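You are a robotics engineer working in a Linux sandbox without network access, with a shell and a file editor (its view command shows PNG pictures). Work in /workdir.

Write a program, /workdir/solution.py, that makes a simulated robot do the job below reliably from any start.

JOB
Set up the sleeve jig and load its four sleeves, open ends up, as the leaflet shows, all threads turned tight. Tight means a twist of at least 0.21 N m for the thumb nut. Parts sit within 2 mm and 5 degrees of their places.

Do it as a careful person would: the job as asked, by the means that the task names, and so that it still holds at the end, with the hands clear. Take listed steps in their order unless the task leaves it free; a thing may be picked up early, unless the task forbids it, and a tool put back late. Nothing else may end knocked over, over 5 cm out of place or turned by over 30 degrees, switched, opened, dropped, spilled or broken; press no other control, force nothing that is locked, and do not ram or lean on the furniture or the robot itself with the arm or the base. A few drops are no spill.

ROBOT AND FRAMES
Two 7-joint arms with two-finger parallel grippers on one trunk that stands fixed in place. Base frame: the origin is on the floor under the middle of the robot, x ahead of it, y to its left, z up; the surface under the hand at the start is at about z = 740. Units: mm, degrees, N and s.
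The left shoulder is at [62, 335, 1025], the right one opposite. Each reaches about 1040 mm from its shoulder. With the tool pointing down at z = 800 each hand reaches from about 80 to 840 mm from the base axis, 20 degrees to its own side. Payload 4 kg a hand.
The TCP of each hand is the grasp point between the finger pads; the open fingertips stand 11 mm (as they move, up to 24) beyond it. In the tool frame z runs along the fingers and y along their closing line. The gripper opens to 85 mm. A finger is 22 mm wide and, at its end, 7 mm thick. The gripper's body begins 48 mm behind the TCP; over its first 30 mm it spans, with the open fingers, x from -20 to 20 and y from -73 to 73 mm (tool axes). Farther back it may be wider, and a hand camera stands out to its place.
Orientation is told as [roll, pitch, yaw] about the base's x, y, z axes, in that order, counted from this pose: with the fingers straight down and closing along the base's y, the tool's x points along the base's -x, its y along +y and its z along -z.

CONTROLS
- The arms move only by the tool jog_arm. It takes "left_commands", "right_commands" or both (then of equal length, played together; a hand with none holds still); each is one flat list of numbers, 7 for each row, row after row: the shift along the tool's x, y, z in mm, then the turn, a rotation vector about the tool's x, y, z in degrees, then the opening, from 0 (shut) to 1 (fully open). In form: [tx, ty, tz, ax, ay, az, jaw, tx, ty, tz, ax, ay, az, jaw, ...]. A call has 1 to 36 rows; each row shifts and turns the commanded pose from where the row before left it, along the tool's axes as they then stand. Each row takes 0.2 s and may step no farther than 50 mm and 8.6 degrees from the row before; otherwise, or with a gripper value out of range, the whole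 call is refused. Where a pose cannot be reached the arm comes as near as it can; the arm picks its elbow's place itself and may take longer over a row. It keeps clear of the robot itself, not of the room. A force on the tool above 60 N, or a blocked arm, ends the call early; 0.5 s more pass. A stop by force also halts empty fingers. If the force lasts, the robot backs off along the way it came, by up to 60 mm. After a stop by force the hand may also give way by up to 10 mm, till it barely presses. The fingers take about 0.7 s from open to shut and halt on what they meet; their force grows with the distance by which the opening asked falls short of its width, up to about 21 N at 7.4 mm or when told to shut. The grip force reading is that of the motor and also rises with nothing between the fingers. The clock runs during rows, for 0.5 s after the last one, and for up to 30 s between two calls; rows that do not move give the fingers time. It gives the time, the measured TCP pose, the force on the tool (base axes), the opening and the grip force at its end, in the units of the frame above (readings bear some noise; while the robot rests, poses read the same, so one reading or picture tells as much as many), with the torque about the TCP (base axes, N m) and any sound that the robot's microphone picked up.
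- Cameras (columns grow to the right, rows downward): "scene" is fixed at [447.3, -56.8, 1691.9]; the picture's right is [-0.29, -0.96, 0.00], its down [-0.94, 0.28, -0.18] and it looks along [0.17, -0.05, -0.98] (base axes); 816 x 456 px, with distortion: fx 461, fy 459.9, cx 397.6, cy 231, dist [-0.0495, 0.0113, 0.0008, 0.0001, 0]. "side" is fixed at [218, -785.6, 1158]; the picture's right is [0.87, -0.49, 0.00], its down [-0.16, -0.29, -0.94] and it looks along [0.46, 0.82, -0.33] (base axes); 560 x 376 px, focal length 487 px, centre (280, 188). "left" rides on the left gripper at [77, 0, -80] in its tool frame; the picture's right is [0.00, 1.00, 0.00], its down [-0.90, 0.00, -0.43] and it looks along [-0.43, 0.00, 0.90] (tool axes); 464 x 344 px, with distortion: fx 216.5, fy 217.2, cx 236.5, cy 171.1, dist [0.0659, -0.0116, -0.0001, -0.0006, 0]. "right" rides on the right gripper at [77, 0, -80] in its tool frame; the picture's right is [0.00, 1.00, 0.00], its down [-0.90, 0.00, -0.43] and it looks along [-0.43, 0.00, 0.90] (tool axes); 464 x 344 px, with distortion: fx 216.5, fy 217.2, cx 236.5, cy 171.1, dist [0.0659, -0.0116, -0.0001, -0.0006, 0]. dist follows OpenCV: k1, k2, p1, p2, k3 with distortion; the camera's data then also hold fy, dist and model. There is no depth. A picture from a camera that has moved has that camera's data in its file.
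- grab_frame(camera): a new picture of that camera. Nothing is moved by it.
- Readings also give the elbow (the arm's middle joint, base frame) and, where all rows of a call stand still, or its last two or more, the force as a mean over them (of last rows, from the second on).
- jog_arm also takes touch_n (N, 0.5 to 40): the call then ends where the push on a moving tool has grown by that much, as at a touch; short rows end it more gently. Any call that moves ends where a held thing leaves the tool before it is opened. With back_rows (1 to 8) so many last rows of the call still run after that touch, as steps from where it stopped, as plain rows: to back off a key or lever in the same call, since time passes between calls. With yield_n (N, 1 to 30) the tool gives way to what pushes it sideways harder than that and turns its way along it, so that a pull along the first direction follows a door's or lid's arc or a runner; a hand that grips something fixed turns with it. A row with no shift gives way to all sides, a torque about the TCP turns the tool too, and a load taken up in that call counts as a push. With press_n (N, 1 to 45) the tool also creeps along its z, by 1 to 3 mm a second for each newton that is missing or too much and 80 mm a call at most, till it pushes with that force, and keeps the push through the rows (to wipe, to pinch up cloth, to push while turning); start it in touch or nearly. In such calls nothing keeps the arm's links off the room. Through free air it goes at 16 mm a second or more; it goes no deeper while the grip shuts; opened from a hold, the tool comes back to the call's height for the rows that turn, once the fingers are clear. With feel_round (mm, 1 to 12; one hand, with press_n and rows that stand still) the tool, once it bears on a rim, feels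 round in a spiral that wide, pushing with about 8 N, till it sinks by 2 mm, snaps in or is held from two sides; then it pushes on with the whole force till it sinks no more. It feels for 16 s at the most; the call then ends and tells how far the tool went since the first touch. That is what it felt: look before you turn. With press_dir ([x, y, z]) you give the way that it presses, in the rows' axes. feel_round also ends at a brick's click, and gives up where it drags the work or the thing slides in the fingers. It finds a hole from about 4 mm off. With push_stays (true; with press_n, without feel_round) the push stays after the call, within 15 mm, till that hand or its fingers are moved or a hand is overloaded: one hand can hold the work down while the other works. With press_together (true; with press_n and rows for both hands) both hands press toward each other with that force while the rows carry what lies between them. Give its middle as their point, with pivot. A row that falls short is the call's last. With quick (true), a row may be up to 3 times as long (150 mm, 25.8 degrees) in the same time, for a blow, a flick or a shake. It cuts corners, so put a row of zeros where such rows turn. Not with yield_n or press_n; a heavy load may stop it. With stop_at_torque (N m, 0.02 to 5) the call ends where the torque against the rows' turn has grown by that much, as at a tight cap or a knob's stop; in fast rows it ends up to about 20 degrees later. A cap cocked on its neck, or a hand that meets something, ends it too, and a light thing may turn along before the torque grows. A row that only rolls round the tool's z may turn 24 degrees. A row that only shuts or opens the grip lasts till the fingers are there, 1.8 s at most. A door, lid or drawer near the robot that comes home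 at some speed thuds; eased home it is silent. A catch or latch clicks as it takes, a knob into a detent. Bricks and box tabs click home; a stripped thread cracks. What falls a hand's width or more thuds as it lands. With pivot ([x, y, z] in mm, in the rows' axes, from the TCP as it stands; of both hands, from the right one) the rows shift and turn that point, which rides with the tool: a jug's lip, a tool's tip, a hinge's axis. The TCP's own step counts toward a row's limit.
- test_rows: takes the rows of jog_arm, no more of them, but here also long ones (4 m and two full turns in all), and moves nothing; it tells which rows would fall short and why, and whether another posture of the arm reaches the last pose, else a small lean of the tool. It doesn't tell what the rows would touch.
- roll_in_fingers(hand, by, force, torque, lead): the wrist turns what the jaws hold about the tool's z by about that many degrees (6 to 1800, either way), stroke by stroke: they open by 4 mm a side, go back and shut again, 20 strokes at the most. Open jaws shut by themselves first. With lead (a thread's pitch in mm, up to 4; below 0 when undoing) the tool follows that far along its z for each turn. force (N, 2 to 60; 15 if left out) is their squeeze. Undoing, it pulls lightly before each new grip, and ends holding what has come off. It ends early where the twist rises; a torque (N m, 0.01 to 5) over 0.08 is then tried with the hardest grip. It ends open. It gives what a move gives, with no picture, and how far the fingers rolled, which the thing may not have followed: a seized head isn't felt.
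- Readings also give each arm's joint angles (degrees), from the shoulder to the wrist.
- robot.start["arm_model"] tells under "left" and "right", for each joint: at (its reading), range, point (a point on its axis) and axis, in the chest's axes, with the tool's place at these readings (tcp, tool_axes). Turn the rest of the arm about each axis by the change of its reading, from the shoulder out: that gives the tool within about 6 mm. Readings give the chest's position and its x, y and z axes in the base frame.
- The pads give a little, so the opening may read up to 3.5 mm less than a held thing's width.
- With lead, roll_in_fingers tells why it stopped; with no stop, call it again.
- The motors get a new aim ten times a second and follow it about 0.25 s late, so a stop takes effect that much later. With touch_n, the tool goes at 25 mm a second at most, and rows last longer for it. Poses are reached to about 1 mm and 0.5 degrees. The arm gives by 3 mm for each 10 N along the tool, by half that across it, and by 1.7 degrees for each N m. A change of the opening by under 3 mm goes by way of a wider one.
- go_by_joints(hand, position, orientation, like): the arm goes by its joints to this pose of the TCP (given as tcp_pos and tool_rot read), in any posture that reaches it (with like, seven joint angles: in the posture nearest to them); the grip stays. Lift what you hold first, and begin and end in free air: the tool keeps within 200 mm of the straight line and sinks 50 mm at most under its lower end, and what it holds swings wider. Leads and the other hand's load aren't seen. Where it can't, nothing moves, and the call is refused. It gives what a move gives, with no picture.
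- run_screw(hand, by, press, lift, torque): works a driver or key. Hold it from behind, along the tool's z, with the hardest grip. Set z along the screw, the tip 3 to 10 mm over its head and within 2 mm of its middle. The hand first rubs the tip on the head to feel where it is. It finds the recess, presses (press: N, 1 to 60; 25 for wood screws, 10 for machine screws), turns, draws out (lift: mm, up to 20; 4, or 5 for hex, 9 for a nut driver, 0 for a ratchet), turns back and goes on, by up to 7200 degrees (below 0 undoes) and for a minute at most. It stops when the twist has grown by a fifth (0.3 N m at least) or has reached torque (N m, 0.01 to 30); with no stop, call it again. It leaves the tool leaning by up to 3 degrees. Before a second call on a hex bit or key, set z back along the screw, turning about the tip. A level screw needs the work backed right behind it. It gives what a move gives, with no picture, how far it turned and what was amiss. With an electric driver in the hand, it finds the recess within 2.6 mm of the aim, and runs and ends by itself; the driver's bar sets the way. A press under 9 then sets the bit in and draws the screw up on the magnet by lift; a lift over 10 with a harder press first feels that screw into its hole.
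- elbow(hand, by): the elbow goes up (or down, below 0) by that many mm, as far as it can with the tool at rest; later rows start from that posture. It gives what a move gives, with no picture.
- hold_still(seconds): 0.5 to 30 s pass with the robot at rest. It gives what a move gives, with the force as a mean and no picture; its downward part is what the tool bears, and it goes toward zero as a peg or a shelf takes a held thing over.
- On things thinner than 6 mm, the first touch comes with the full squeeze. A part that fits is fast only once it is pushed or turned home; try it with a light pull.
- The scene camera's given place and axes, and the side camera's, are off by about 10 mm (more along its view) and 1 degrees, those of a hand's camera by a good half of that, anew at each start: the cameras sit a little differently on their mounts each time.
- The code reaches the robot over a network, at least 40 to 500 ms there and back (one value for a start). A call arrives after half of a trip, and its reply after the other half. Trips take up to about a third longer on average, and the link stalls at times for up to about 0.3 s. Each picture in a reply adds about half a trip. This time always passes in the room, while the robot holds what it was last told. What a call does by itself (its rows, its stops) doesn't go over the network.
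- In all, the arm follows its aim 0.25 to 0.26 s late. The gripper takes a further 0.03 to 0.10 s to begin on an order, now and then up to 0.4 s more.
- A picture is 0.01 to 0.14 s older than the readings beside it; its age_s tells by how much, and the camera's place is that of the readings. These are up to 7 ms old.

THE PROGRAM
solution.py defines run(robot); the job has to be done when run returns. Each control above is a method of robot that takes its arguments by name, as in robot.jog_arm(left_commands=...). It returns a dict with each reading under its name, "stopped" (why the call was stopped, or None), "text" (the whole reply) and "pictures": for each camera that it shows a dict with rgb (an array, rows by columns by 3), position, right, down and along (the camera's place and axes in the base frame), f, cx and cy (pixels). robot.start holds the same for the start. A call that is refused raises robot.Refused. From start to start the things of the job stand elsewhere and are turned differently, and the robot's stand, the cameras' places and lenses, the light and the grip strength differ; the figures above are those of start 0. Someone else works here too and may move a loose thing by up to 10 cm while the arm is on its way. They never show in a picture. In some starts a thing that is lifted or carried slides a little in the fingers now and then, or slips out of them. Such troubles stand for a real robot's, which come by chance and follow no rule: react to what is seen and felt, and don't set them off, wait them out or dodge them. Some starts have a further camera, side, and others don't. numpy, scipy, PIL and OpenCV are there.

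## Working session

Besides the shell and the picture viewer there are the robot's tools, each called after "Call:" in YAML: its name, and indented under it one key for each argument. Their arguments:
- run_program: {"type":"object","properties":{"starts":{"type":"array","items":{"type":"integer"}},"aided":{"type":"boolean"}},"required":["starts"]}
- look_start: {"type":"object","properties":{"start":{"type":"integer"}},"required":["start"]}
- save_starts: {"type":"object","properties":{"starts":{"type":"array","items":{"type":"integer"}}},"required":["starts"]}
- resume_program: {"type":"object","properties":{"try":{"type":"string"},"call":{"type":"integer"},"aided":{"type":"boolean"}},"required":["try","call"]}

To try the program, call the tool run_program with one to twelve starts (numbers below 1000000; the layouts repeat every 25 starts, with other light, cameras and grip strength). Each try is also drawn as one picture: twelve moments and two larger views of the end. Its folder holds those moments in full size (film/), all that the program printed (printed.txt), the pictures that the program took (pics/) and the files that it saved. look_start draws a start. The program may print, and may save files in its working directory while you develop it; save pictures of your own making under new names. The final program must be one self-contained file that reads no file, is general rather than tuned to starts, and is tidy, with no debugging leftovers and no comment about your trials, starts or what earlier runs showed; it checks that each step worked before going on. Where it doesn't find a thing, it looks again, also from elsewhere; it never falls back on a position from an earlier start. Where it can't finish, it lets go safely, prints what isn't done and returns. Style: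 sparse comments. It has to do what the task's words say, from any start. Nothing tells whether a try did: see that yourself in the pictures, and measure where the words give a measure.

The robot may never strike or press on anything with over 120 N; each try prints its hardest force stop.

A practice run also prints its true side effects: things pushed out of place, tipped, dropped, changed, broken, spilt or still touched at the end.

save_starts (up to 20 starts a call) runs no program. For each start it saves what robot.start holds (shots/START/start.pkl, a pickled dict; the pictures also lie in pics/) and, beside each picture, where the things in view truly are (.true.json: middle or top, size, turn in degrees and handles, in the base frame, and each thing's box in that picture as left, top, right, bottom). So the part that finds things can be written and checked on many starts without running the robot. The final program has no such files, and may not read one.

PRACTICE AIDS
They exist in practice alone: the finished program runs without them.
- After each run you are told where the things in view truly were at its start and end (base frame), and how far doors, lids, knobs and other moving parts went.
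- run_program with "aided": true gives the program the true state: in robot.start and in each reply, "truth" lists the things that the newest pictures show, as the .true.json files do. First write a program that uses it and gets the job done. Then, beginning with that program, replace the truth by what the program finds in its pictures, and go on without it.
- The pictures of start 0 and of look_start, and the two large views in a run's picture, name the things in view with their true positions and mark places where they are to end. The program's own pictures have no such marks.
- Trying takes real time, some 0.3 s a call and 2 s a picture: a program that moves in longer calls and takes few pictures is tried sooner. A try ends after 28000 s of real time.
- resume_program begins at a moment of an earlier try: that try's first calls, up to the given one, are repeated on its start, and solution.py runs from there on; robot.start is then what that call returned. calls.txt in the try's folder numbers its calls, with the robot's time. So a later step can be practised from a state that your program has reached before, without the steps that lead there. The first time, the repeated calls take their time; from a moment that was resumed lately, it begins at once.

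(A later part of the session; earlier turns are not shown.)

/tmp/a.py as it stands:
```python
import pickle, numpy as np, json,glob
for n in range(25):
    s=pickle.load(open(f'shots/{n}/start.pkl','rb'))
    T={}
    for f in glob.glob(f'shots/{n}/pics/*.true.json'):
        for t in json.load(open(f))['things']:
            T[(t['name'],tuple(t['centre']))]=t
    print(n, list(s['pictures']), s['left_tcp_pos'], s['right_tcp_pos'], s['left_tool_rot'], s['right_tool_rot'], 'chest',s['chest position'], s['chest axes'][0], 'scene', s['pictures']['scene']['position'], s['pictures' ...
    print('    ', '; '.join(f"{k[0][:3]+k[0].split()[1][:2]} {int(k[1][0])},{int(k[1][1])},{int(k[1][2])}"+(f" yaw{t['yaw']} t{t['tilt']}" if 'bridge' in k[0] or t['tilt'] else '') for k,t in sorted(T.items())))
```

```bash
cd /workdir; sed -i 's/k\[0\]\[:3\]+k\[0\].split()\[1\]\[:2\]/k[0][:3]+k[0].split()[-1][:2] if " " in k[0] else k[0]/' /tmp/a.py; python3 /tmp/a.py
```

```text
0 ['scene', 'right', 'left', 'side'] [453.0, 78.6, 1091.6] [399.2, -228.0, 1114.6] [0.0, 0.0, 0.0] [0.0, -0.1, 0.0] chest [0.0, -0.0, 1024.7] [1.0, 0.0004, 0.0] scene [ 447.3  -56.8 1691.9] 461.0 hand f 216.5 216.5 (344, 464, 3)
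     alusl 593,-415,778; alusl 637,-375,778; blune 694,-110,753; blune 783,-158,753; copsl 593,-375,778; copsl 637,-415,778; guibr 740,-170,759 yaw-90.0 t0; redne 583,19,753; redne 731,43,753; thunu 413,-124,748; thunu 600,114,748
1 ['scene', 'right', 'left', 'side'] [446.1, 111.5, 1089.3] [400.9, -225.8, 1111.7] [0.0, 0.0, 0.0] [0.0, -0.1, 0.0] chest [0.1, -0.1, 1024.8] [1.0, 0.0, 0.0] scene [ 552.4  -56.  1804.6] 468.5 hand f 216.5 216.5 (344, 464, 3)
     alusl 543,-465,778; alusl 587,-425,778; blune 423,-256,753; blune 449,6,753; copsl 543,-425,778; copsl 587,-465,778; guibr 677,-237,759 yaw-90.0 t0; redne 677,15,753; redne 754,76,753; thunu 441,-185,748; thunu 502,179,748
2 ['scene', 'right', 'left', 'side'] [451.2, 89.0, 1063.6] [481.4, -252.5, 1025.3] [0.0, 0.0, 0.0] [0.0, 0.0, 0.0] chest [0.1, 0.1, 1025.0] [1.0, 0.0004, 0.0] scene [ 565.1  -63.2 1761.4] 494.8 hand f 216.5 216.5 (344, 464, 3)
     alusl 543,-465,778; alusl 587,-425,778; blune 499,170,753; blune 662,-26,753; copsl 543,-425,778; copsl 587,-465,778; guibr 675,-221,759 yaw-99.0 t0; leaflet 846,-215,873; redne 443,-168,753; redne 493,-32,753; thunu 434,-29,748; thunu 485,14,748
3 ['scene', 'right', 'left', 'side'] [446.2, 111.6, 1119.1] [456.1, -295.8, 1059.6] [0.0, 0.0, 0.1] [0.0, 0.0, 0.0] chest [-0.1, 0.1, 1024.9] [1.0, 0.0004, 0.0] scene [ 714.3 -119.5 1746.4] 536.0 hand f 216.5 216.5 (344, 464, 3)
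     alusl 643,-415,778; alusl 687,-375,778; blune 661,79,753; blune 721,40,753; copsl 643,-375,778; copsl 687,-415,778; guibr 789,-154,759 yaw-92.0 t0; redne 668,31,753; redne 841,2,753; thunu 519,-202,748; thunu 611,42,748
4 ['scene', 'right', 'left', 'side'] [443.5, 121.0, 1100.2] [460.7, -288.4, 1019.9] [0.0, 0.0, 0.0] [0.0, 0.0, 0.0] chest [-0.1, -0.0, 1024.9] [1.0, 0.0004, 0.0] scene [ 427.9  -47.4 1726.4] 504.3 hand f 216.5 216.5 (344, 464, 3)
     alusl 593,-465,778; alusl 637,-425,778; blune 746,119,753; blune 787,-147,753; copsl 593,-425,778; copsl 637,-465,778; gribo 598,-615,769; guibr 740,-220,759 yaw-90.0 t0; redne 606,-18,753; redne 724,8,753; thunu 468,-137,748; thunu 486,-55,748
5 ['scene', 'right', 'left', 'side'] [452.3, 82.1, 1111.0] [264.0, -609.7, 1091.7] [0.0, 0.0, 0.0] [0.0, 0.0, 0.0] chest [-0.1, -0.0, 1024.7] [1.0, 0.0, 0.0] scene [ 209.3 -255.9 1802.3] 590.2 hand f 216.5 216.5 (344, 464, 3)
     alusl 593,-465,778; alusl 637,-425,778; blune 522,-8,753; blune 741,-39,753; copsl 593,-425,778; copsl 637,-465,778; guibr 740,-220,759 yaw-90.0 t0; redne 473,-88,753; redne 503,-160,753; thunu 573,-3,748; thunu 672,129,748
6 ['scene', 'right', 'left', 'side'] [473.7, 266.3, 1057.5] [518.1, -164.2, 1033.2] [0.0, 0.0, 0.0] [0.0, 0.0, 0.0] chest [0.1, 0.2, 1024.7] [1.0, 0.0, 0.0] scene [ 458.1   25.1 1738.8] 426.6 hand f 216.5 216.5 (344, 464, 3)
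     alusl 643,-315,778; alusl 687,-275,778; blune 469,-93,753; blune 743,-84,753; copsl 643,-275,778; copsl 687,-315,778; gribo 648,-465,769; guibr 790,-70,759 yaw-90.0 t0; redne 524,126,753; redne 758,116,753; thunu 451,83,748; thunu 518,182,748
7 ['scene', 'right', 'left', 'side'] [427.9, 169.1, 1078.4] [478.2, -258.4, 1049.4] [0.0, 0.0, 0.1] [0.0, 0.0, 0.0] chest [0.1, -0.0, 1024.7] [1.0, 0.0004, 0.0] scene [ 688.   -24.  1735.9] 470.0 hand f 216.5 216.5 (344, 464, 3)
     alusl 543,-415,778; alusl 587,-375,778; blune 487,92,753; blune 642,-172,753; copsl 543,-375,778; copsl 587,-415,778; gribo 548,-565,769; guibr 705,-151,759 yaw-90.0 t0; leaflet 849,-182,873; redne 351,-26,753; redne 474,-117,753; thunu 544,179,748; thunu 721,70,748
8 ['scene', 'right', 'left', 'side'] [507.2, 195.3, 1049.4] [440.8, -130.8, 1092.6] [0.0, 0.0, 0.1] [0.0, 0.0, 0.0] chest [-0.1, -0.0, 1024.7] [1.0, 0.0004, 0.0] scene [ 412.7  -73.9 1796.7] 437.4 hand f 216.5 216.5 (344, 464, 3)
     alusl 643,-415,778; alusl 687,-375,778; blune 518,-72,753; blune 664,63,753; copsl 643,-375,778; copsl 687,-415,778; guibr 753,-84,754 yaw-84.0 t42; redne 453,-5,753; redne 577,171,753; thunu 522,211,748; thunu 835,-196,748
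9 ['scene', 'right', 'left', 'side'] [466.9, 277.9, 1014.3] [446.0, -112.1, 1076.6] [0.0, 0.0, 0.0] [0.0, 0.0, 0.0] chest [-0.1, -0.1, 1024.9] [1.0, 0.0, 0.0] scene [ 551.9 -119.  1744.4] 553.9 hand f 216.5 216.5 (344, 464, 3)
     alusl 593,-365,778; alusl 637,-325,778; blune 505,-6,753; blune 614,179,753; copsl 593,-325,778; copsl 637,-365,778; guibr 740,-102,759 yaw-86.0 t0; redne 674,68,753; redne 681,-18,753; thunu 537,254,748; thunu 697,170,748
10 ['scene', 'right', 'left', 'side'] [429.7, 163.9, 1063.6] [467.6, -277.4, 1014.2] [0.0, 0.0, 0.0] [0.0, 0.0, 0.0] chest [0.2, 0.1, 1024.9] [1.0, 0.0004, 0.0] scene [ 144.5 -447.8 2091.8] 590.2 hand f 216.5 216.5 (344, 464, 3)
     alusl 543,-415,778; alusl 587,-375,778; blune 342,-98,753; blune 730,153,753; copsl 543,-375,778; copsl 587,-415,778; gribo 548,-565,769; guibr 696,-244,758 yaw-84.0 t5; redne 459,-56,753; redne 679,158,753; thunu 444,-188,748; thunu 635,84,748
11 ['scene', 'right', 'left', 'side'] [441.6, 316.9, 1105.4] [434.9, -149.7, 1103.3] [0.0, -0.1, 0.1] [0.0, 0.0, 0.0] chest [0.1, -0.1, 1024.8] [1.0, 0.0004, 0.0] scene [ 349.7  133.1 1756.9] 463.3 hand f 216.5 216.5 (344, 464, 3)
     alusl 593,-265,778; alusl 637,-225,778; blune 488,111,753; blune 692,259,753; copsl 593,-225,778; copsl 637,-265,778; guibr 762,-105,758 yaw-92.0 t5; redne 596,159,753; redne 688,-7,753; thunu 358,172,748; thunu 643,213,748
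12 ['scene', 'right', 'left', 'side'] [401.3, 224.8, 1102.0] [436.9, -143.4, 1047.8] [0.0, 0.0, 0.1] [0.0, 0.0, 0.0] chest [0.1, 0.0, 1024.9] [1.0, 0.0004, 0.0] scene [ 744.7   37.  1807.7] 523.4 hand f 216.5 216.5 (344, 464, 3)
     alusl 593,-365,778; alusl 637,-325,778; blune 512,-167,753; blune 701,207,753; copsl 593,-325,778; copsl 637,-365,778; guibr 736,-136,759 yaw-86.0 t0; redne 433,-107,753; redne 720,138,753; thunu 395,-8,748; thunu 456,229,748
13 ['scene', 'right', 'left', 'side'] [536.5, 86.6, 1015.0] [408.4, -211.7, 1113.9] [0.0, 0.0, 0.0] [0.0, -0.1, 0.0] chest [-0.1, 0.0, 1024.8] [1.0, 0.0004, 0.0] scene [ 385.3 -418.  1689.1] 590.2 hand f 216.5 216.5 (344, 464, 3)
     alusl 593,-465,778; alusl 637,-425,778; blune 540,-5,753; blune 686,-191,753; copsl 593,-425,778; copsl 637,-465,778; guibr 740,-220,759 yaw-90.0 t0; redne 577,61,753; redne 694,-22,753; thunu 441,-90,748; thunu 718,81,748
14 ['scene', 'right', 'left', 'side'] [399.1, 228.5, 1122.2] [537.8, -77.9, 1017.1] [0.0, 0.0, 0.0] [0.0, 0.0, 0.0] chest [0.0, 0.1, 1024.9] [1.0, 0.0, 0.0] scene [ 402.1  -97.1 1757.9] 465.7 hand f 216.5 216.5 (344, 464, 3)
     alusl 643,-265,778; alusl 687,-225,778; blune 480,13,753; blune 759,193,753; copsl 643,-225,778; copsl 687,-265,778; gribo 648,-415,769; guibr 773,0,759 yaw-93.0 t0; leaflet 929,-59,873; redne 547,125,753; redne 732,313,753; thunu 643,282,748; thunu 701,201,748
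15 ['scene', 'right', 'left', 'side'] [497.7, 218.1, 1016.6] [433.8, -152.5, 1073.1] [0.0, 0.0, 0.0] [0.0, 0.0, 0.0] chest [0.1, -0.0, 1024.8] [1.0, 0.0, 0.0] scene [ 346.6   96.8 1729.9] 424.8 hand f 216.5 216.5 (344, 464, 3)
     alusl 593,-315,778; alusl 637,-275,778; blune 514,-119,753; blune 685,-128,753; copsl 593,-275,778; copsl 637,-315,778; guibr 739,-53,759 yaw-90.0 t0; redne 465,107,753; redne 706,121,753; thunu 468,-7,748; thunu 659,128,748
16 ['scene', 'right', 'left', 'side'] [475.1, 263.5, 1064.3] [425.6, -174.3, 1111.2] [0.0, 0.0, 0.0] [0.0, 0.0, 0.0] chest [-0.0, -0.0, 1024.8] [1.0, 0.0004, 0.0] scene [ 289.8   -7.6 1728.6] 453.7 hand f 216.5 216.5 (344, 464, 3)
     alusl 643,-315,778; alusl 687,-275,778; blune 664,168,753; blune 741,143,753; copsl 643,-275,778; copsl 687,-315,778; guibr 797,-69,759 yaw-82.0 t0; redne 482,61,753; redne 559,-51,753; thunu 468,128,748; thunu 499,-29,748
17 ['scene', 'right', 'left', 'side'] [422.0, 182.7, 1098.4] [418.4, -190.6, 1112.9] [0.0, 0.0, 0.0] [0.1, -0.1, 0.0] chest [0.1, -0.2, 1024.7] [1.0, 0.0, 0.0] scene [ 588.8  -71.4 1761.8] 589.6 hand f 216.5 216.5 (344, 464, 3)
     alusl 593,-415,778; alusl 637,-375,778; blune 473,91,753; blune 534,20,753; copsl 593,-375,778; copsl 637,-415,778; guibr 770,-155,759 yaw-91.0 t0; redne 490,-29,753; redne 675,51,753; thunu 459,-138,748; thunu 693,115,748
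18 ['scene', 'right', 'left', 'side'] [507.4, 194.3, 1042.7] [500.4, -211.9, 1019.8] [0.0, 0.0, 0.0] [0.0, 0.0, 0.0] chest [-0.0, -0.1, 1024.6] [1.0, 0.0004, 0.0] scene [ 638.7  199.9 1726.1] 494.5 hand f 216.5 216.5 (344, 464, 3)
     alusl 593,-415,778; alusl 637,-375,778; blune 474,-176,753; blune 680,233,753; copsl 593,-375,778; copsl 637,-415,778; guibr 697,-155,752 yaw-90.0 t31; leaflet 894,-237,873; redne 716,124,753; redne 884,5,753; thunu 402,35,748; thunu 499,116,748
19 ['scene', 'right', 'left', 'side'] [446.8, 108.9, 1092.4] [413.3, -202.0, 1120.1] [0.0, 0.0, 0.0] [0.1, -0.1, 0.0] chest [-0.1, 0.0, 1025.0] [1.0, 0.0, 0.0] scene [ 459.1 -215.  1704.3] 590.2 hand f 216.5 216.5 (344, 464, 3)
     alusl 643,-415,778; alusl 687,-375,778; blune 546,-93,753; blune 630,37,753; copsl 643,-375,778; copsl 687,-415,778; guibr 776,-187,759 yaw-90.0 t0; redne 706,31,753; redne 724,-175,753; thunu 752,100,748; thunu 783,36,748
20 ['scene', 'right', 'left', 'side'] [427.9, 167.7, 1069.7] [427.3, -169.8, 1083.6] [0.0, 0.0, 0.0] [0.0, 0.0, 0.0] chest [0.0, -0.0, 1024.8] [1.0, 0.0, 0.0] scene [ 530.5 -188.5 1790. ] 388.1 hand f 216.5 216.5 (344, 464, 3)
     alusl 593,-415,778; alusl 637,-375,778; blune 484,64,753; blune 718,144,753; copsl 593,-375,778; copsl 637,-415,778; guibr 761,-185,759 yaw-89.0 t0; redne 453,-89,753; redne 476,-23,753; thunu 500,-140,748; thunu 662,149,748
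21 ['scene', 'right', 'left', 'side'] [434.7, 149.6, 1054.0] [480.8, -253.3, 1032.1] [0.0, 0.0, 0.0] [0.0, 0.0, 0.0] chest [0.0, -0.0, 1024.8] [1.0, 0.0004, 0.0] scene [ 787.5 -142.8 2102.2] 590.2 hand f 216.5 216.5 (344, 464, 3)
     alusl 543,-415,778; alusl 587,-375,778; blune 438,188,753; blune 743,-138,753; copsl 543,-375,778; copsl 587,-415,778; gribo 548,-565,769; guibr 690,-170,759 yaw-90.0 t0; leaflet 874,-170,873; redne 433,-211,753; redne 589,92,753; thunu 638,-122,748; thunu 745,-222,748
22 ['scene', 'right', 'left', 'side'] [417.1, 193.6, 1110.2] [425.4, -174.2, 1111.0] [0.0, 0.0, 0.0] [0.0, 0.0, 0.0] chest [-0.0, 0.1, 1024.8] [1.0, 0.0004, 0.0] scene [ 338.4   45.2 1751.8] 447.8 hand f 216.5 216.5 (344, 464, 3)
     alusl 593,-315,778; alusl 637,-275,778; blune 430,-64,753; blune 687,157,753; copsl 593,-275,778; copsl 637,-315,778; guibr 740,-70,759 yaw-90.0 t0; redne 499,-118,753; redne 695,-54,753; thunu 465,16,748; thunu 669,207,748
23 ['scene', 'right', 'left', 'side'] [479.6, 255.8, 1035.8] [430.4, -161.7, 1076.1] [0.0, 0.0, 0.0] [0.0, 0.0, 0.0] chest [-0.0, -0.0, 1024.9] [1.0, 0.0004, 0.0] scene [ 315.5  179.5 1782.2] 400.4 hand f 216.5 216.5 (344, 464, 3)
     alusl 543,-315,778; alusl 587,-275,778; blune 484,288,753; blune 739,-127,753; copsl 543,-275,778; copsl 587,-315,778; guibr 690,-70,759 yaw-90.0 t0; redne 332,133,753; redne 736,135,753; thunu 388,-37,748; thunu 622,126,748
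24 ['scene', 'right', 'left', 'side'] [421.2, 184.3, 1085.0] [431.7, -158.3, 1051.7] [0.0, 0.0, 0.0] [0.0, 0.0, 0.0] chest [0.1, -0.1, 1024.9] [1.0, 0.0, 0.0] scene [ 213.2 -247.3 2089. ] 590.2 hand f 216.5 216.5 (344, 464, 3)
     alusl 543,-365,778; alusl 587,-325,778; blune 546,250,753; blune 708,212,753; copsl 543,-325,778; copsl 587,-365,778; guibr 671,-200,758 yaw-88.0 t5; redne 407,56,753; redne 619,56,753; thunu 516,135,748; thunu 702,47,748
```

View /workdir/runs/003_start8/pics/000_side.png

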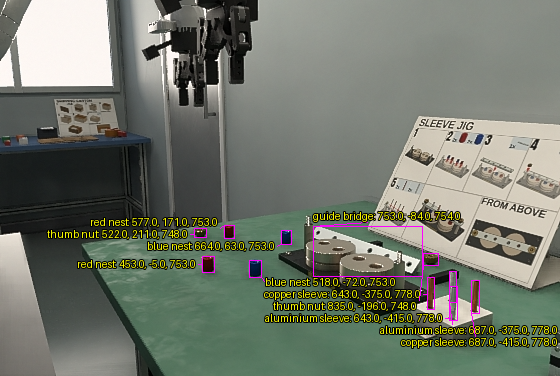

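```bash
mkdir -p /workdir/dev; cd /workdir; cat > dev/base.py <<'E'
import numpy as np, cv2, time, pickle
from scipy.spatial.transform import Rotation as Rot
R0=np.diag([-1.,1,-1])
def rpy(r,p,y): return Rot.from_euler('xyz',[r,p,y],degrees=True).as_matrix()@R0
class Arm:
    def __init__(s,robot,name):
        s.r=robot; s.n=name; s.jaw=1.0; s.take(robot.start)
    def take(s,rep):
        s.rep=rep
        s.p=np.array(rep[s.n+'_tcp_pos'],float); s.R=rpy(*rep[s.n+'_tool_rot'])
        s.F=np.array(rep[s.n+'_wrist_force']); s.open=rep[s.n+'_opening']
        return rep
    def rows(s,p,R,jaw,step=40,ang=8,p0=None,Ra=None):
        p0=s.p if p0 is None else p0; Ra=s.R if Ra is None else Ra
        rv=Rot.from_matrix(Ra.T@R).as_rotvec()
        n=max(1,int(np.ceil(np.linalg.norm(p-p0)/step)),int(np.ceil(np.degrees(np.linalg.norm(rv))/ang)))
        out=[]
        for i in range(n):
            Ri=Ra@Rot.from_rotvec(rv*i/n).as_matrix()
            out.append([*(Ri.T@(p-p0)/n),*np.degrees(rv/n),jaw])
        return out
    def jog(s,rows,**k):
        while rows:
            rep=s.take(s.r.jog_arm(**{s.n+'_commands':[float(v) for r in rows[:36] for v in r]},**k))
            rows=rows[36:]
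            if rep['stopped']: break
        return rep
    def go(s,p,R=None,jaw=None,step=40,ang=8,**k):
        if jaw is not None: s.jaw=jaw
        R=s.R if R is None else R
        p=np.array(p,float)
        rep=s.jog(s.rows(p,R,s.jaw,step,ang),**k)
        print(s.n,'go',p.round(1),'->',s.p,rep[s.n+'_tool_rot'],'F',s.F,'open',s.open,'t',rep['clock'],'stop',rep['stopped'],list(rep['pictures']))
        return rep
    def look(s,name=None):
        rep=s.r.grab_frame(camera=s.n)
        pic=rep['pictures'][s.n]
        if name: pickle.dump((pic,s.rep[s.n+'_tcp_pos'],s.rep[s.n+'_tool_rot']),open(name+'.pkl','wb'))
        return pic
E
cat dev/base.py > solution.py; cat >> solution.py <<'E'
def run(robot):
    L=Arm(robot,'left'); R=Arm(robot,'right')
    rep=L.go([400,300,1050]); print(rep['text'])
    for (y,z) in [(-60,950),(-170,950),(-280,950),(-280,850),(-170,850),(-60,850)]:
        x=800 if z>900 else 760
        R.go([x,y,z+20],rpy(0,-35,0)); R.look()
    rep=robot.grab_frame(camera='right'); print(rep['text'], list(rep))
    for p in [(615,-170,950),(615,-110,850),(615,-230,850),(615,-300,850),(615,-50,850),(615,-395,870),(740,-170,850),(413,-124,800),(583,19,800)]:
        R.go(p,rpy(0,0,0)); R.look()
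    robot.grab_frame(camera='scene')
E
```

```text
(no output)
```

Call:
run_program:
  starts: [0]
  aided: true

```text
start 0: the program ran to its end; ended at 45 s after 33 calls; force stops 0; side effects: none; picture: runs/004_start0/film.png
truly, at the start (base frame, mm): blue nest middle [694.0, -110.0, 753.0], turned -33.0 degrees; aluminium sleeve middle [593.0, -415.0, 778.0], turned 90.0 degrees; red nest middle [731.0, 43.0, 753.0], turned -24.0 degrees; copper sleeve middle [593.0, -375.0, 778.0], turned 90.0 degrees; blue nest middle [783.0, -158.0, 753.0], turned 166.0 degrees; aluminium sleeve middle [637.0, -375.0, 778.0], turned 90.0 degrees; red nest middle [583.0, 19.0, 753.0], turned 153.0 degrees; copper sleeve middle [637.0, -415.0, 778.0], turned 90.0 degrees; guide bridge middle [740.0, -170.0, 759.0], turned -90.0 degrees; thumb nut middle [600.0, 114.0, 748.0], turned 58.0 degrees; thumb nut middle [413.0, -124.0, 748.0], turned 79.0 degrees
truly, at the end (base frame, mm): blue nest middle [694.0, -110.0, 753.0], turned -33.0 degrees; aluminium sleeve middle [593.0, -415.0, 778.0], turned 90.0 degrees; red nest middle [731.0, 43.0, 753.0], turned -24.0 degrees; copper sleeve middle [593.0, -375.0, 778.0], turned 90.0 degrees; blue nest middle [783.0, -158.0, 753.0], turned 166.0 degrees; aluminium sleeve middle [637.0, -375.0, 778.0], turned 90.0 degrees; red nest middle [583.0, 19.0, 753.0], turned 153.0 degrees; copper sleeve middle [637.0, -415.0, 778.0], turned 90.0 degrees; guide bridge middle [740.0, -170.0, 759.0], turned -90.0 degrees; thumb nut middle [600.0, 114.0, 748.0], turned 58.0 degrees; thumb nut middle [413.0, -124.0, 748.0], turned 79.0 degrees; leaflet middle [914.0, -163.0, 873.0], turned -91.0 degrees
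rce: [-0.3, -0.3, 0.4]
left_ft_torque: [0.01, 0.02, 0.0]
left_opening: 85.3
left_gripper_force: 0.0
left_joint angles: [-8.5, 6.1, -14.9, 99.7, 1.6, 74.4, 173.1]
left_elbow: [99.1, 342.7, 1444.1]
right_tcp_pos: [399.1, -228.2, 1114.6]
right_tool_rot: [0.0, -0.1, 0.1]
right_wrist_force: [-0.1, -0.9, 0.0]
right_ft_torque: [0.01, 0.0, 0.0]
right_opening: 85.2
right_gripper_force: 0.1
right_joint angles: [-40.3, 18.1, -76.8, 86.6, 17.6, 89.1, 144.0]
right_elbow: [149.0, -415.7, 1424.6]
left joints allow a turn about the tool's z of: [0.0, -350.0]
chest position: [0.0, -0.0, 1024.7]
chest axes: [[1.0, 0.0, 0.0], [0.0, 1.0, 0.0], [0.0, 0.0, 1.0]]
right go [800. -60. 970.] -> [800.9 -61.8 971.8] [0.0, -34.9, 0.0] F [-0.8 -0.6 -0.1] open 85.2 t 6.6 stop None []
right go [ 800. -170.  970.] -> [ 799.3 -167.8  969. ] [0.0, -34.9, -0.1] F [-1.3  1.   0.5] open 85.2 t 9.2 stop None []
right go [ 800. -280.  970.] -> [ 799.9 -277.6  968.9] [0.1, -35.0, -0.1] F [ 0.4 -0.7  0. ] open 85.2 t 11.1 stop None []
right go [ 760. -280.  870.] -> [ 761.2 -280.4  870.2] [0.0, -35.1, 0.4] F [-0.2 -0.8  0.4] open 85.2 t 13.8 stop None []
right go [ 760. -170.  870.] -> [ 761.8 -174.2  868.7] [0.2, -35.1, -0.4] F [ 0.2  0.3 -0.1] open 85.2 t 16.4 stop None []
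right go [760. -60. 870.] -> [759.8 -60.2 870.9] [-0.2, -34.9, 0.1] F [0.4 1.4 0.7] open 85.2 t 18.4 stop None []
taken ['stopped', 'text', 'taken', 'truth', 'pictures']
right go [ 615. -170.  950.] -> [ 613.7 -168.1  948.6] [0.2, -0.1, 0.3] F [ 0.8  0.4 -0.2] open 85.2 t 21.8 stop None []
right go [ 615. -110.  850.] -> [ 615.3 -111.   849.1] [-0.4, 0.1, -0.3] F [0.5 0.3 1.1] open 85.2 t 23.7 stop None []
right go [ 615. -230.  850.] -> [ 614.2 -229.9  850.2] [0.2, -0.2, -0.1] F [-0.3 -1.2 -0.1] open 85.2 t 25.6 stop None []
right go [ 615. -300.  850.] -> [ 613.9 -298.5  849.7] [0.2, -0.1, 0.0] F [-0.4  0.9 -0.6] open 85.2 t 27.2 stop None []
right go [615. -50. 850.] -> [614.5 -50.2 849.9] [-0.3, 0.1, 0.0] F [-0.3 -0.6 -0.3] open 85.2 t 30.6 stop None []
right go [ 615. -395.  870.] -> [ 618.4 -394.7  869.4] [-0.2, 0.1, 0.1] F [-0.2  0.4  0.6] open 85.2 t 34.4 stop None []
right go [ 740. -170.  850.] -> [ 740.  -171.   852.2] [0.0, 0.1, 0.2] F [-0.9 -0.1 -0.4] open 85.2 t 37.8 stop None []
right go [ 413. -124.  800.] -> [ 410.8 -125.2  799.1] [-0.1, -0.2, 0.1] F [-0.5  0.4  1. ] open 85.2 t 41.0 stop None []
right go [583.  19. 800.] -> [583.1  18.5 800.6] [0.1, 0.0, -0.3] F [ 0.6 -0.8  0.7] open 85.2 t 43.6 stop None []
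```

```bash
cd /workdir; ls runs/004_start0 runs/004_start0/pics | head -80; cat runs/004_start0/calls.txt | head; cat > dev/mont.py <<'E'
import sys,cv2,numpy as np
# mont.py out cols scale files...
out,cols,sc=sys.argv[1],int(sys.argv[2]),float(sys.argv[3]); fs=sys.argv[4:]
ims=[]
for f in fs:
    im=cv2.imread(f); im=cv2.resize(im,None,fx=sc,fy=sc,interpolation=cv2.INTER_CUBIC)
    cv2.putText(im,'/'.join(f.split('/')[-3:]).replace('pics/',''),(3,12),0,0.4,(0,255,255),1); ims.append(im)
h=max(i.shape[0] for i in ims); w=max(i.shape[1] for i in ims)
W=np.zeros((h*((len(ims)+cols-1)//cols),w*cols,3),np.uint8)
for k,i in enumerate(ims): W[h*(k//cols):h*(k//cols)+i.shape[0],w*(k%cols):w*(k%cols)+i.shape[1]]=i
cv2.imwrite(out,W)
E
python3 dev/mont.py /tmp/m.png 2 1.8 $(ls runs/004_start0/pics/*right.png | sed -n 2,7p)
```

```text
runs/004_start0:
calls.txt
film
film.png
pics
printed.txt
solution.py

runs/004_start0/pics:
000_left.json
000_left.png
000_right.json
000_right.png
000_scene.json
000_scene.png
000_side.json
000_side.png
004_right.json
004_right.png
006_right.json
006_right.png
008_right.json
008_right.png
011_right.json
011_right.png
013_right.json
013_right.png
015_right.json
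015_right.png
016_right.json
016_right.png
019_right.json
019_right.png
021_right.json
021_right.png
024_right.json
024_right.png
026_right.json
026_right.png
028_right.json
028_right.png
031_right.json
031_right.png
034_right.json
034_right.png
036_right.json
036_right.png
039_right.json
039_right.png
040_scene.json
040_scene.png
1 2.6 s jog_arm
2 6.6 s jog_arm
3 6.9 s grab_frame
4 9.2 s jog_arm
5 9.5 s grab_frame
6 11.1 s jog_arm
7 11.4 s grab_frame
8 13.8 s jog_arm
9 14.1 s grab_frame
10 16.4 s jog_arm
```

View /tmp/m.png

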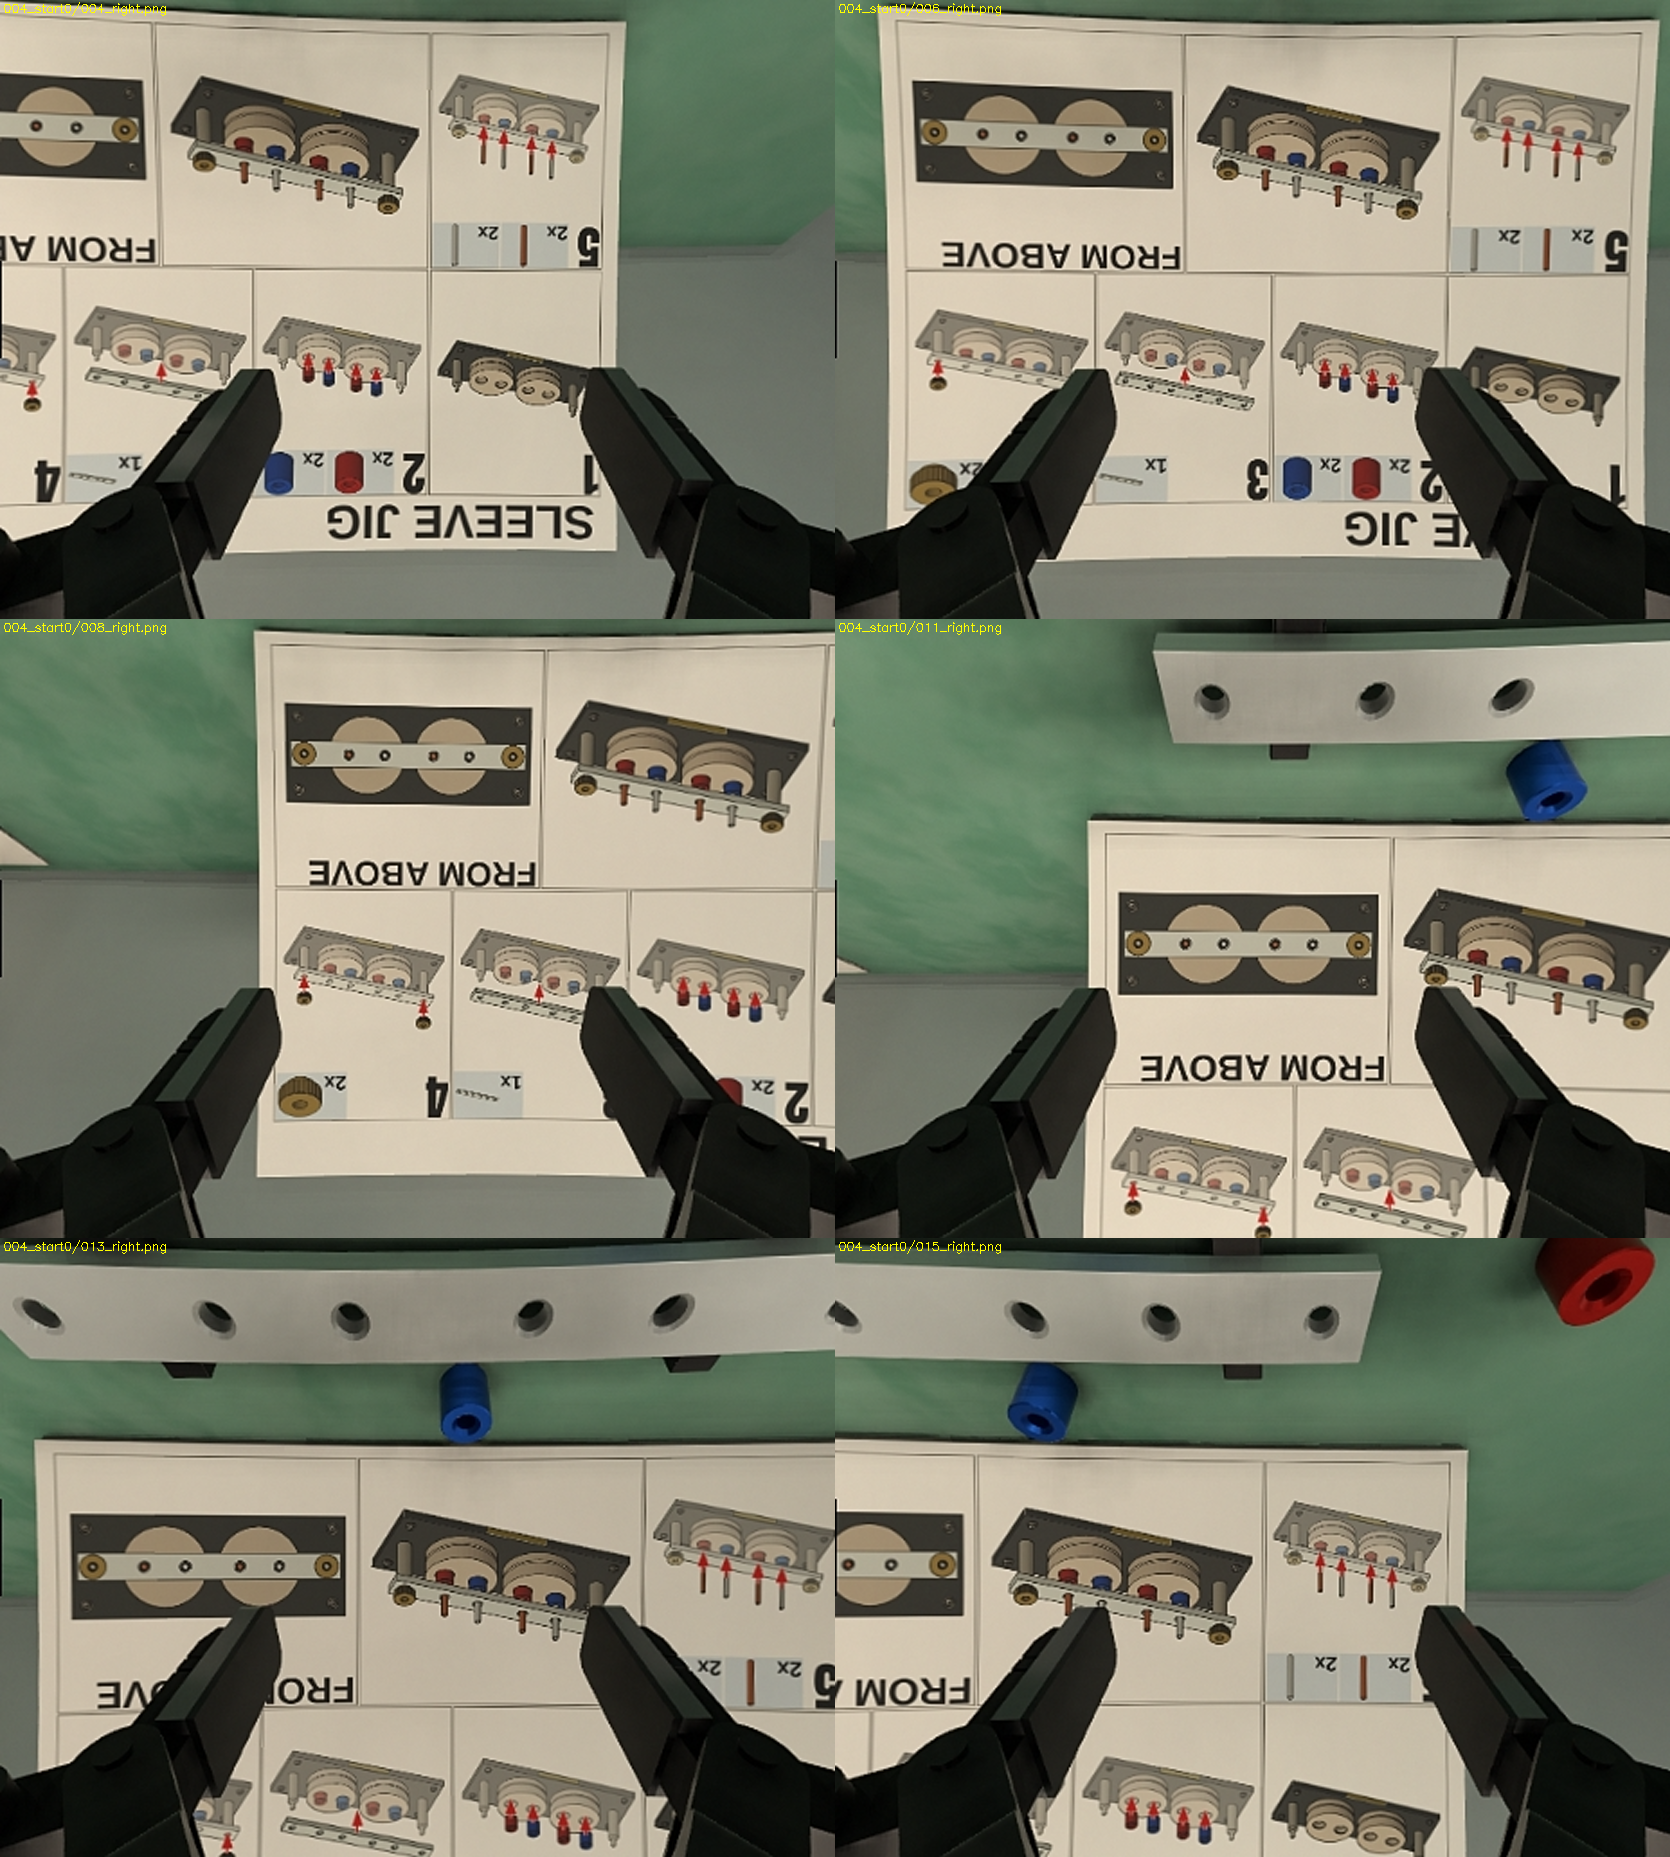

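```bash
cd /workdir; python3 dev/mont.py /tmp/m.png 3 1.3 $(ls runs/004_start0/pics/*right.png | sed -n 9,17p)
```

```text
(no output)
```

View /tmp/m.png

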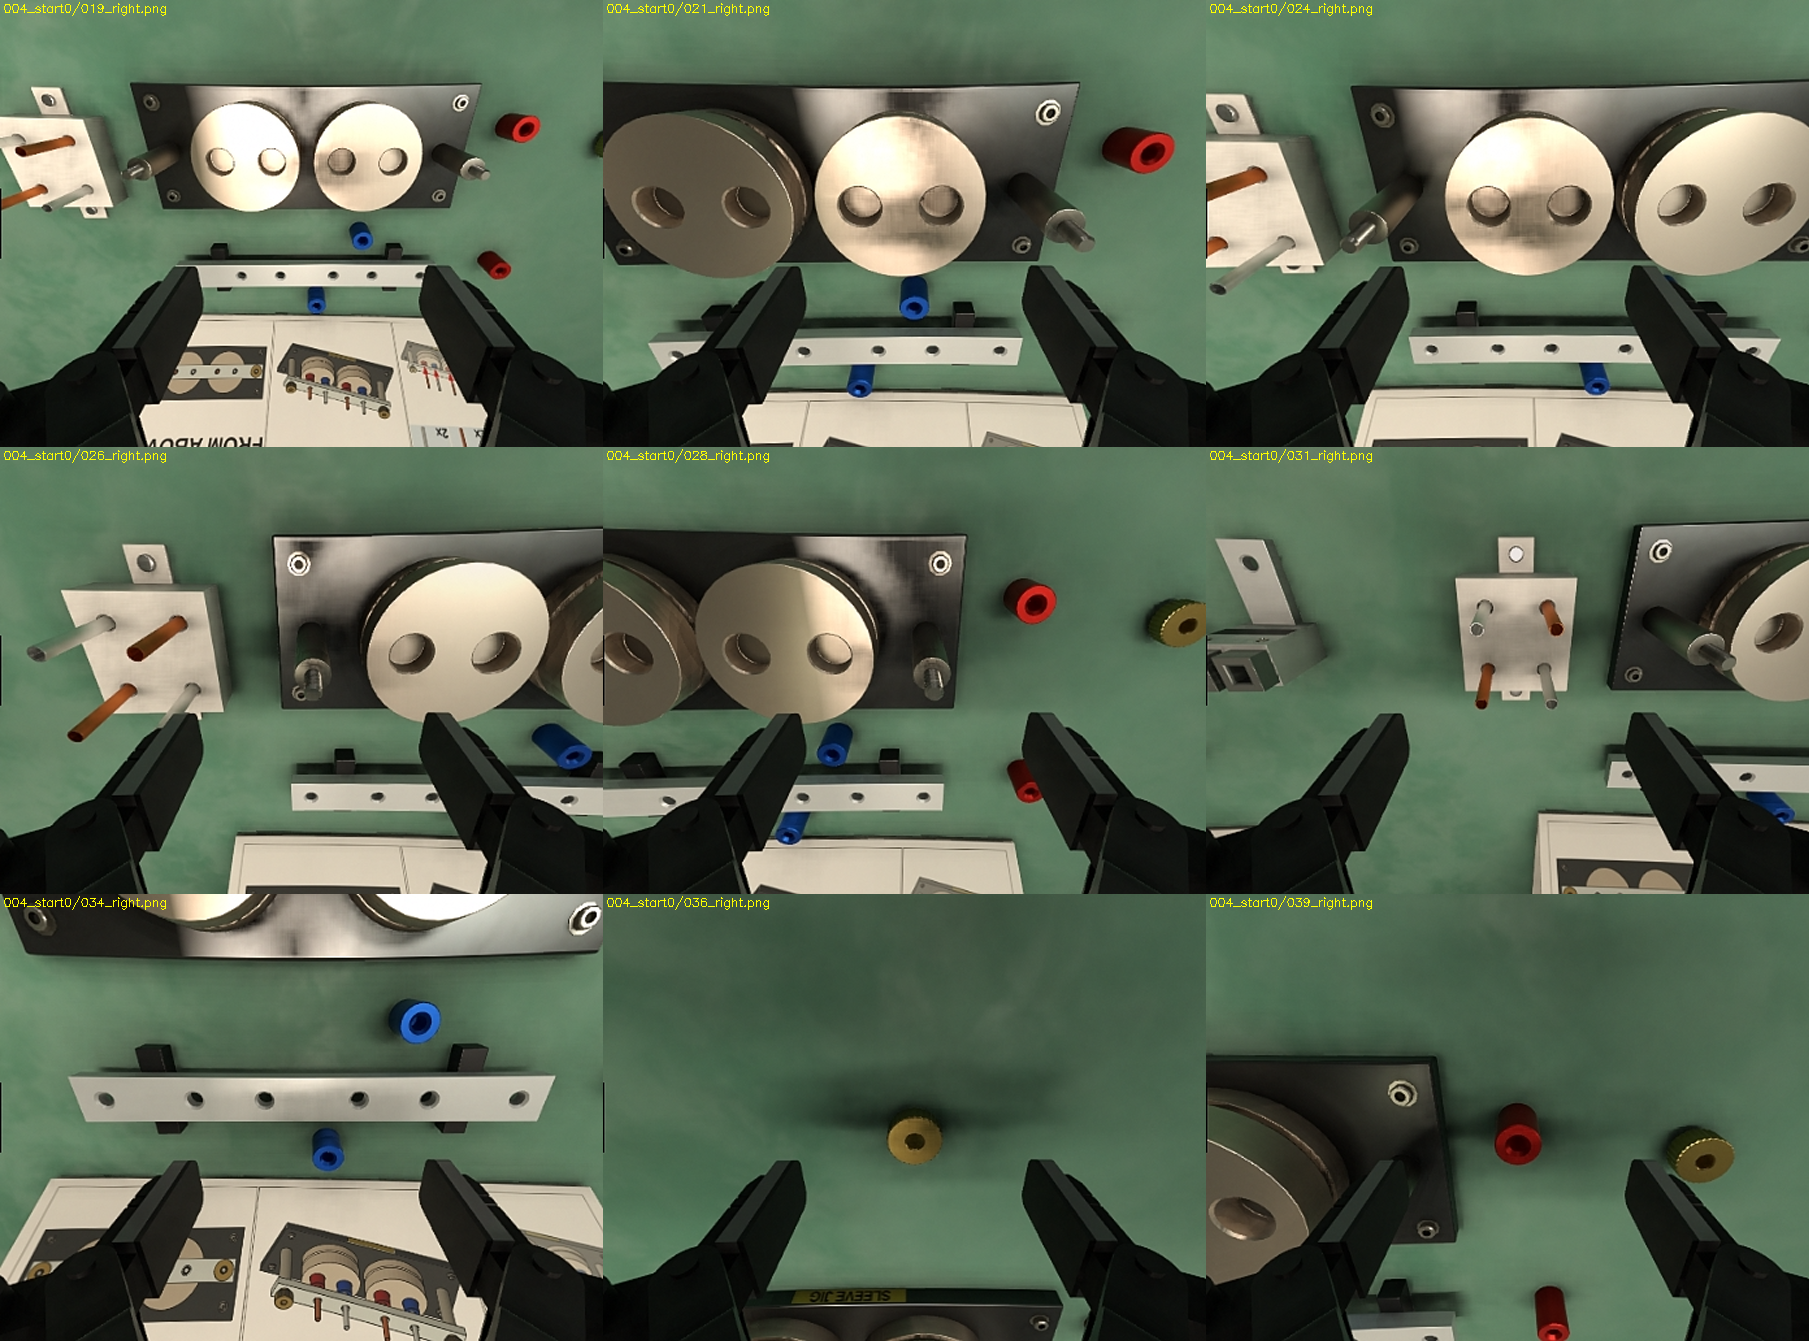

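View /workdir/runs/004_start0/film.png

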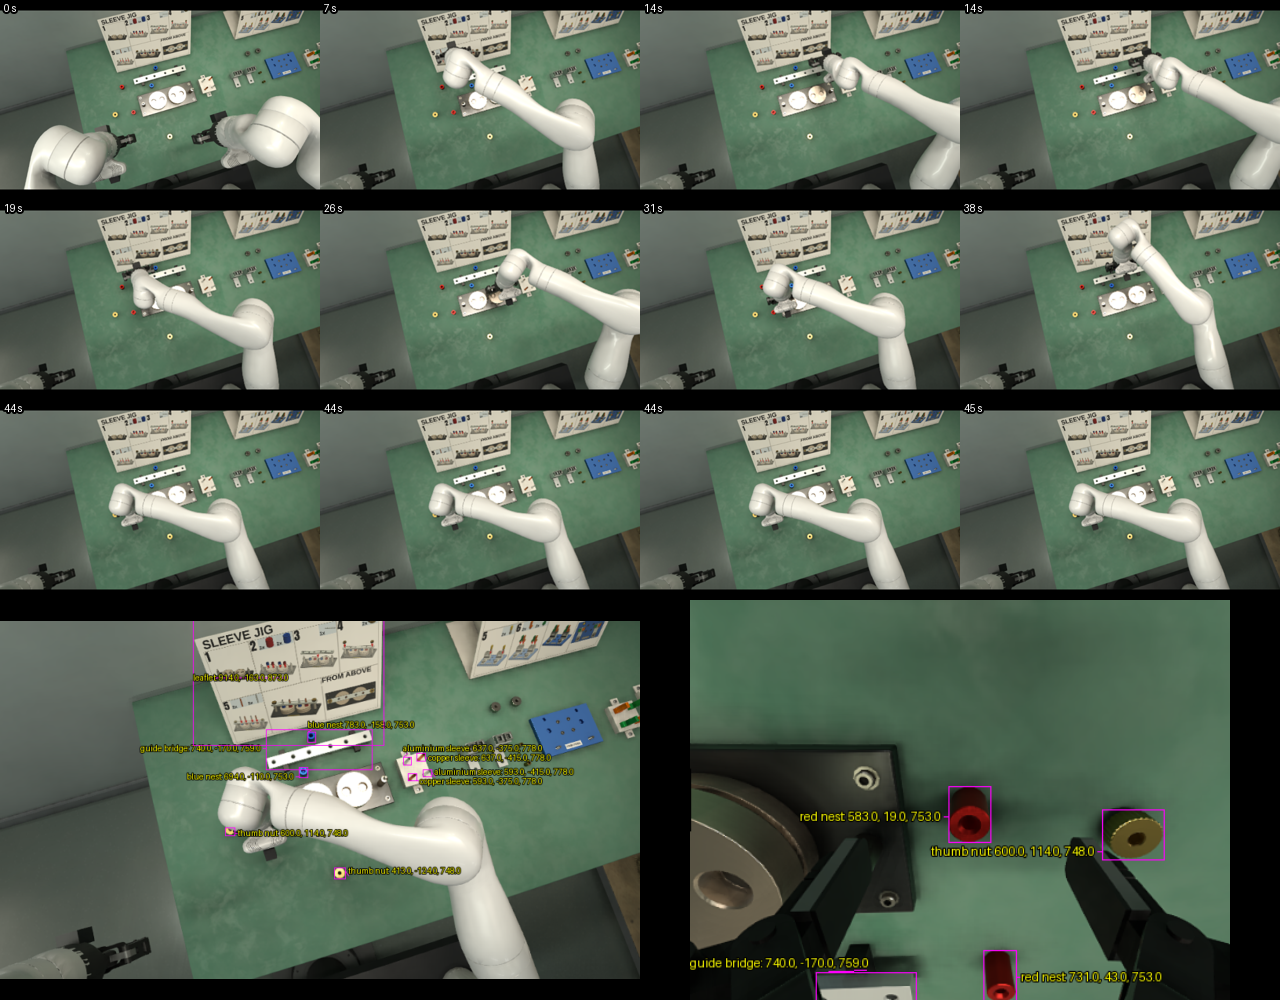

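```bash
cd /workdir; cat dev/base.py > solution.py; cat >> solution.py <<'E'
def run(robot):
    L=Arm(robot,'left'); R=Arm(robot,'right')
    rep=L.go([400,300,1050])
    R.go([615,-170,900],rpy(0,0,0))
    def j(rows,tag):
        p=R.p.copy(); rep=R.jog(rows); print(tag,R.p,(R.p-p).round(1),rep['right_tool_rot'],rep['clock'])
    z=[0,0,0,0,0,0,1]
    j([z],'zero'); j([z],'zero')
    R.take(robot.hold_still(seconds=2)); print(R.p)
    for k in range(4): j([[0,0.5,0,0,0,0,1]],'y+.5')
    for k in range(4): j([[0,-0.5,0,0,0,0,1]],'y-.5')
    for k in range(3): j([[0.3,0,0,0,0,0,1]],'x+.3')
    for k in range(3): j([[0,0,1,0,0,0,1]],'z+1')
    j([[0,40,0,0,0,0,1]]*2,'y+80'); j([z],'zero'); j([z],'zero')
    j([[0,-40,0,0,0,0,1]]*2+[z,z],'y-80+2z'); j([z],'zero')
    j([[0,40,0,0,0,0,1]]*2,'y+80'); j([[0,-40,0,0,0,0,1]]*2,'y-80'); j([z],'zero')
    j([[0,0,0,0,0,15,1]]*4,'rz60'); j([z],'zero')
    j([[0,0,0,0,0,-15,1]]*4,'rz-60'); j([z],'zero')
    print(R.rep['text'])
    def go(p,Rm,jaw=None):
        R.go(p,Rm,jaw); R.jog([[0,0,0,0,0,0,R.jaw]]); print('   ',R.p)
    k=0
    for p,r in [((615,-170,900),(0,0,0)),((615,-170,900),(0,0,60)),((615,-170,900),(0,0,120)),((615,-170,900),(0,0,170)),((615,-170,900),(0,0,90)),((615,-170,900),(0,0,0)),((615,-170,900),(0,25,0)),((560,-170,860),(0,-25,0)),((540,-170,800),(0,-40,0)),((540,-300,800),(0,-40,0)),((560,-390,830),(0,-40,0))]:
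        go(p,rpy(*r)); R.look('v%02d'%k); k+=1
    go((560,-300,900),rpy(0,0,0))
    for jaw in [0.5,0.25,0.1,0]:
        R.jaw=jaw; R.jog([[0,0,0,0,0,0,jaw]]); print(jaw,R.open,R.rep['right_gripper_force']); R.look('j%02d'%(jaw*100))
    robot.grab_frame(camera='side'); robot.grab_frame(camera='scene')
    print(robot.test_rows(right_commands=[-300,300,140,0,0,0,1]))
    print(robot.test_rows(right_commands=[0,0,0,0,0,-200,1]))
    print(robot.test_rows(right_commands=[0,0,0,0,0,200,1]))
E
```

```text
(no output)
```

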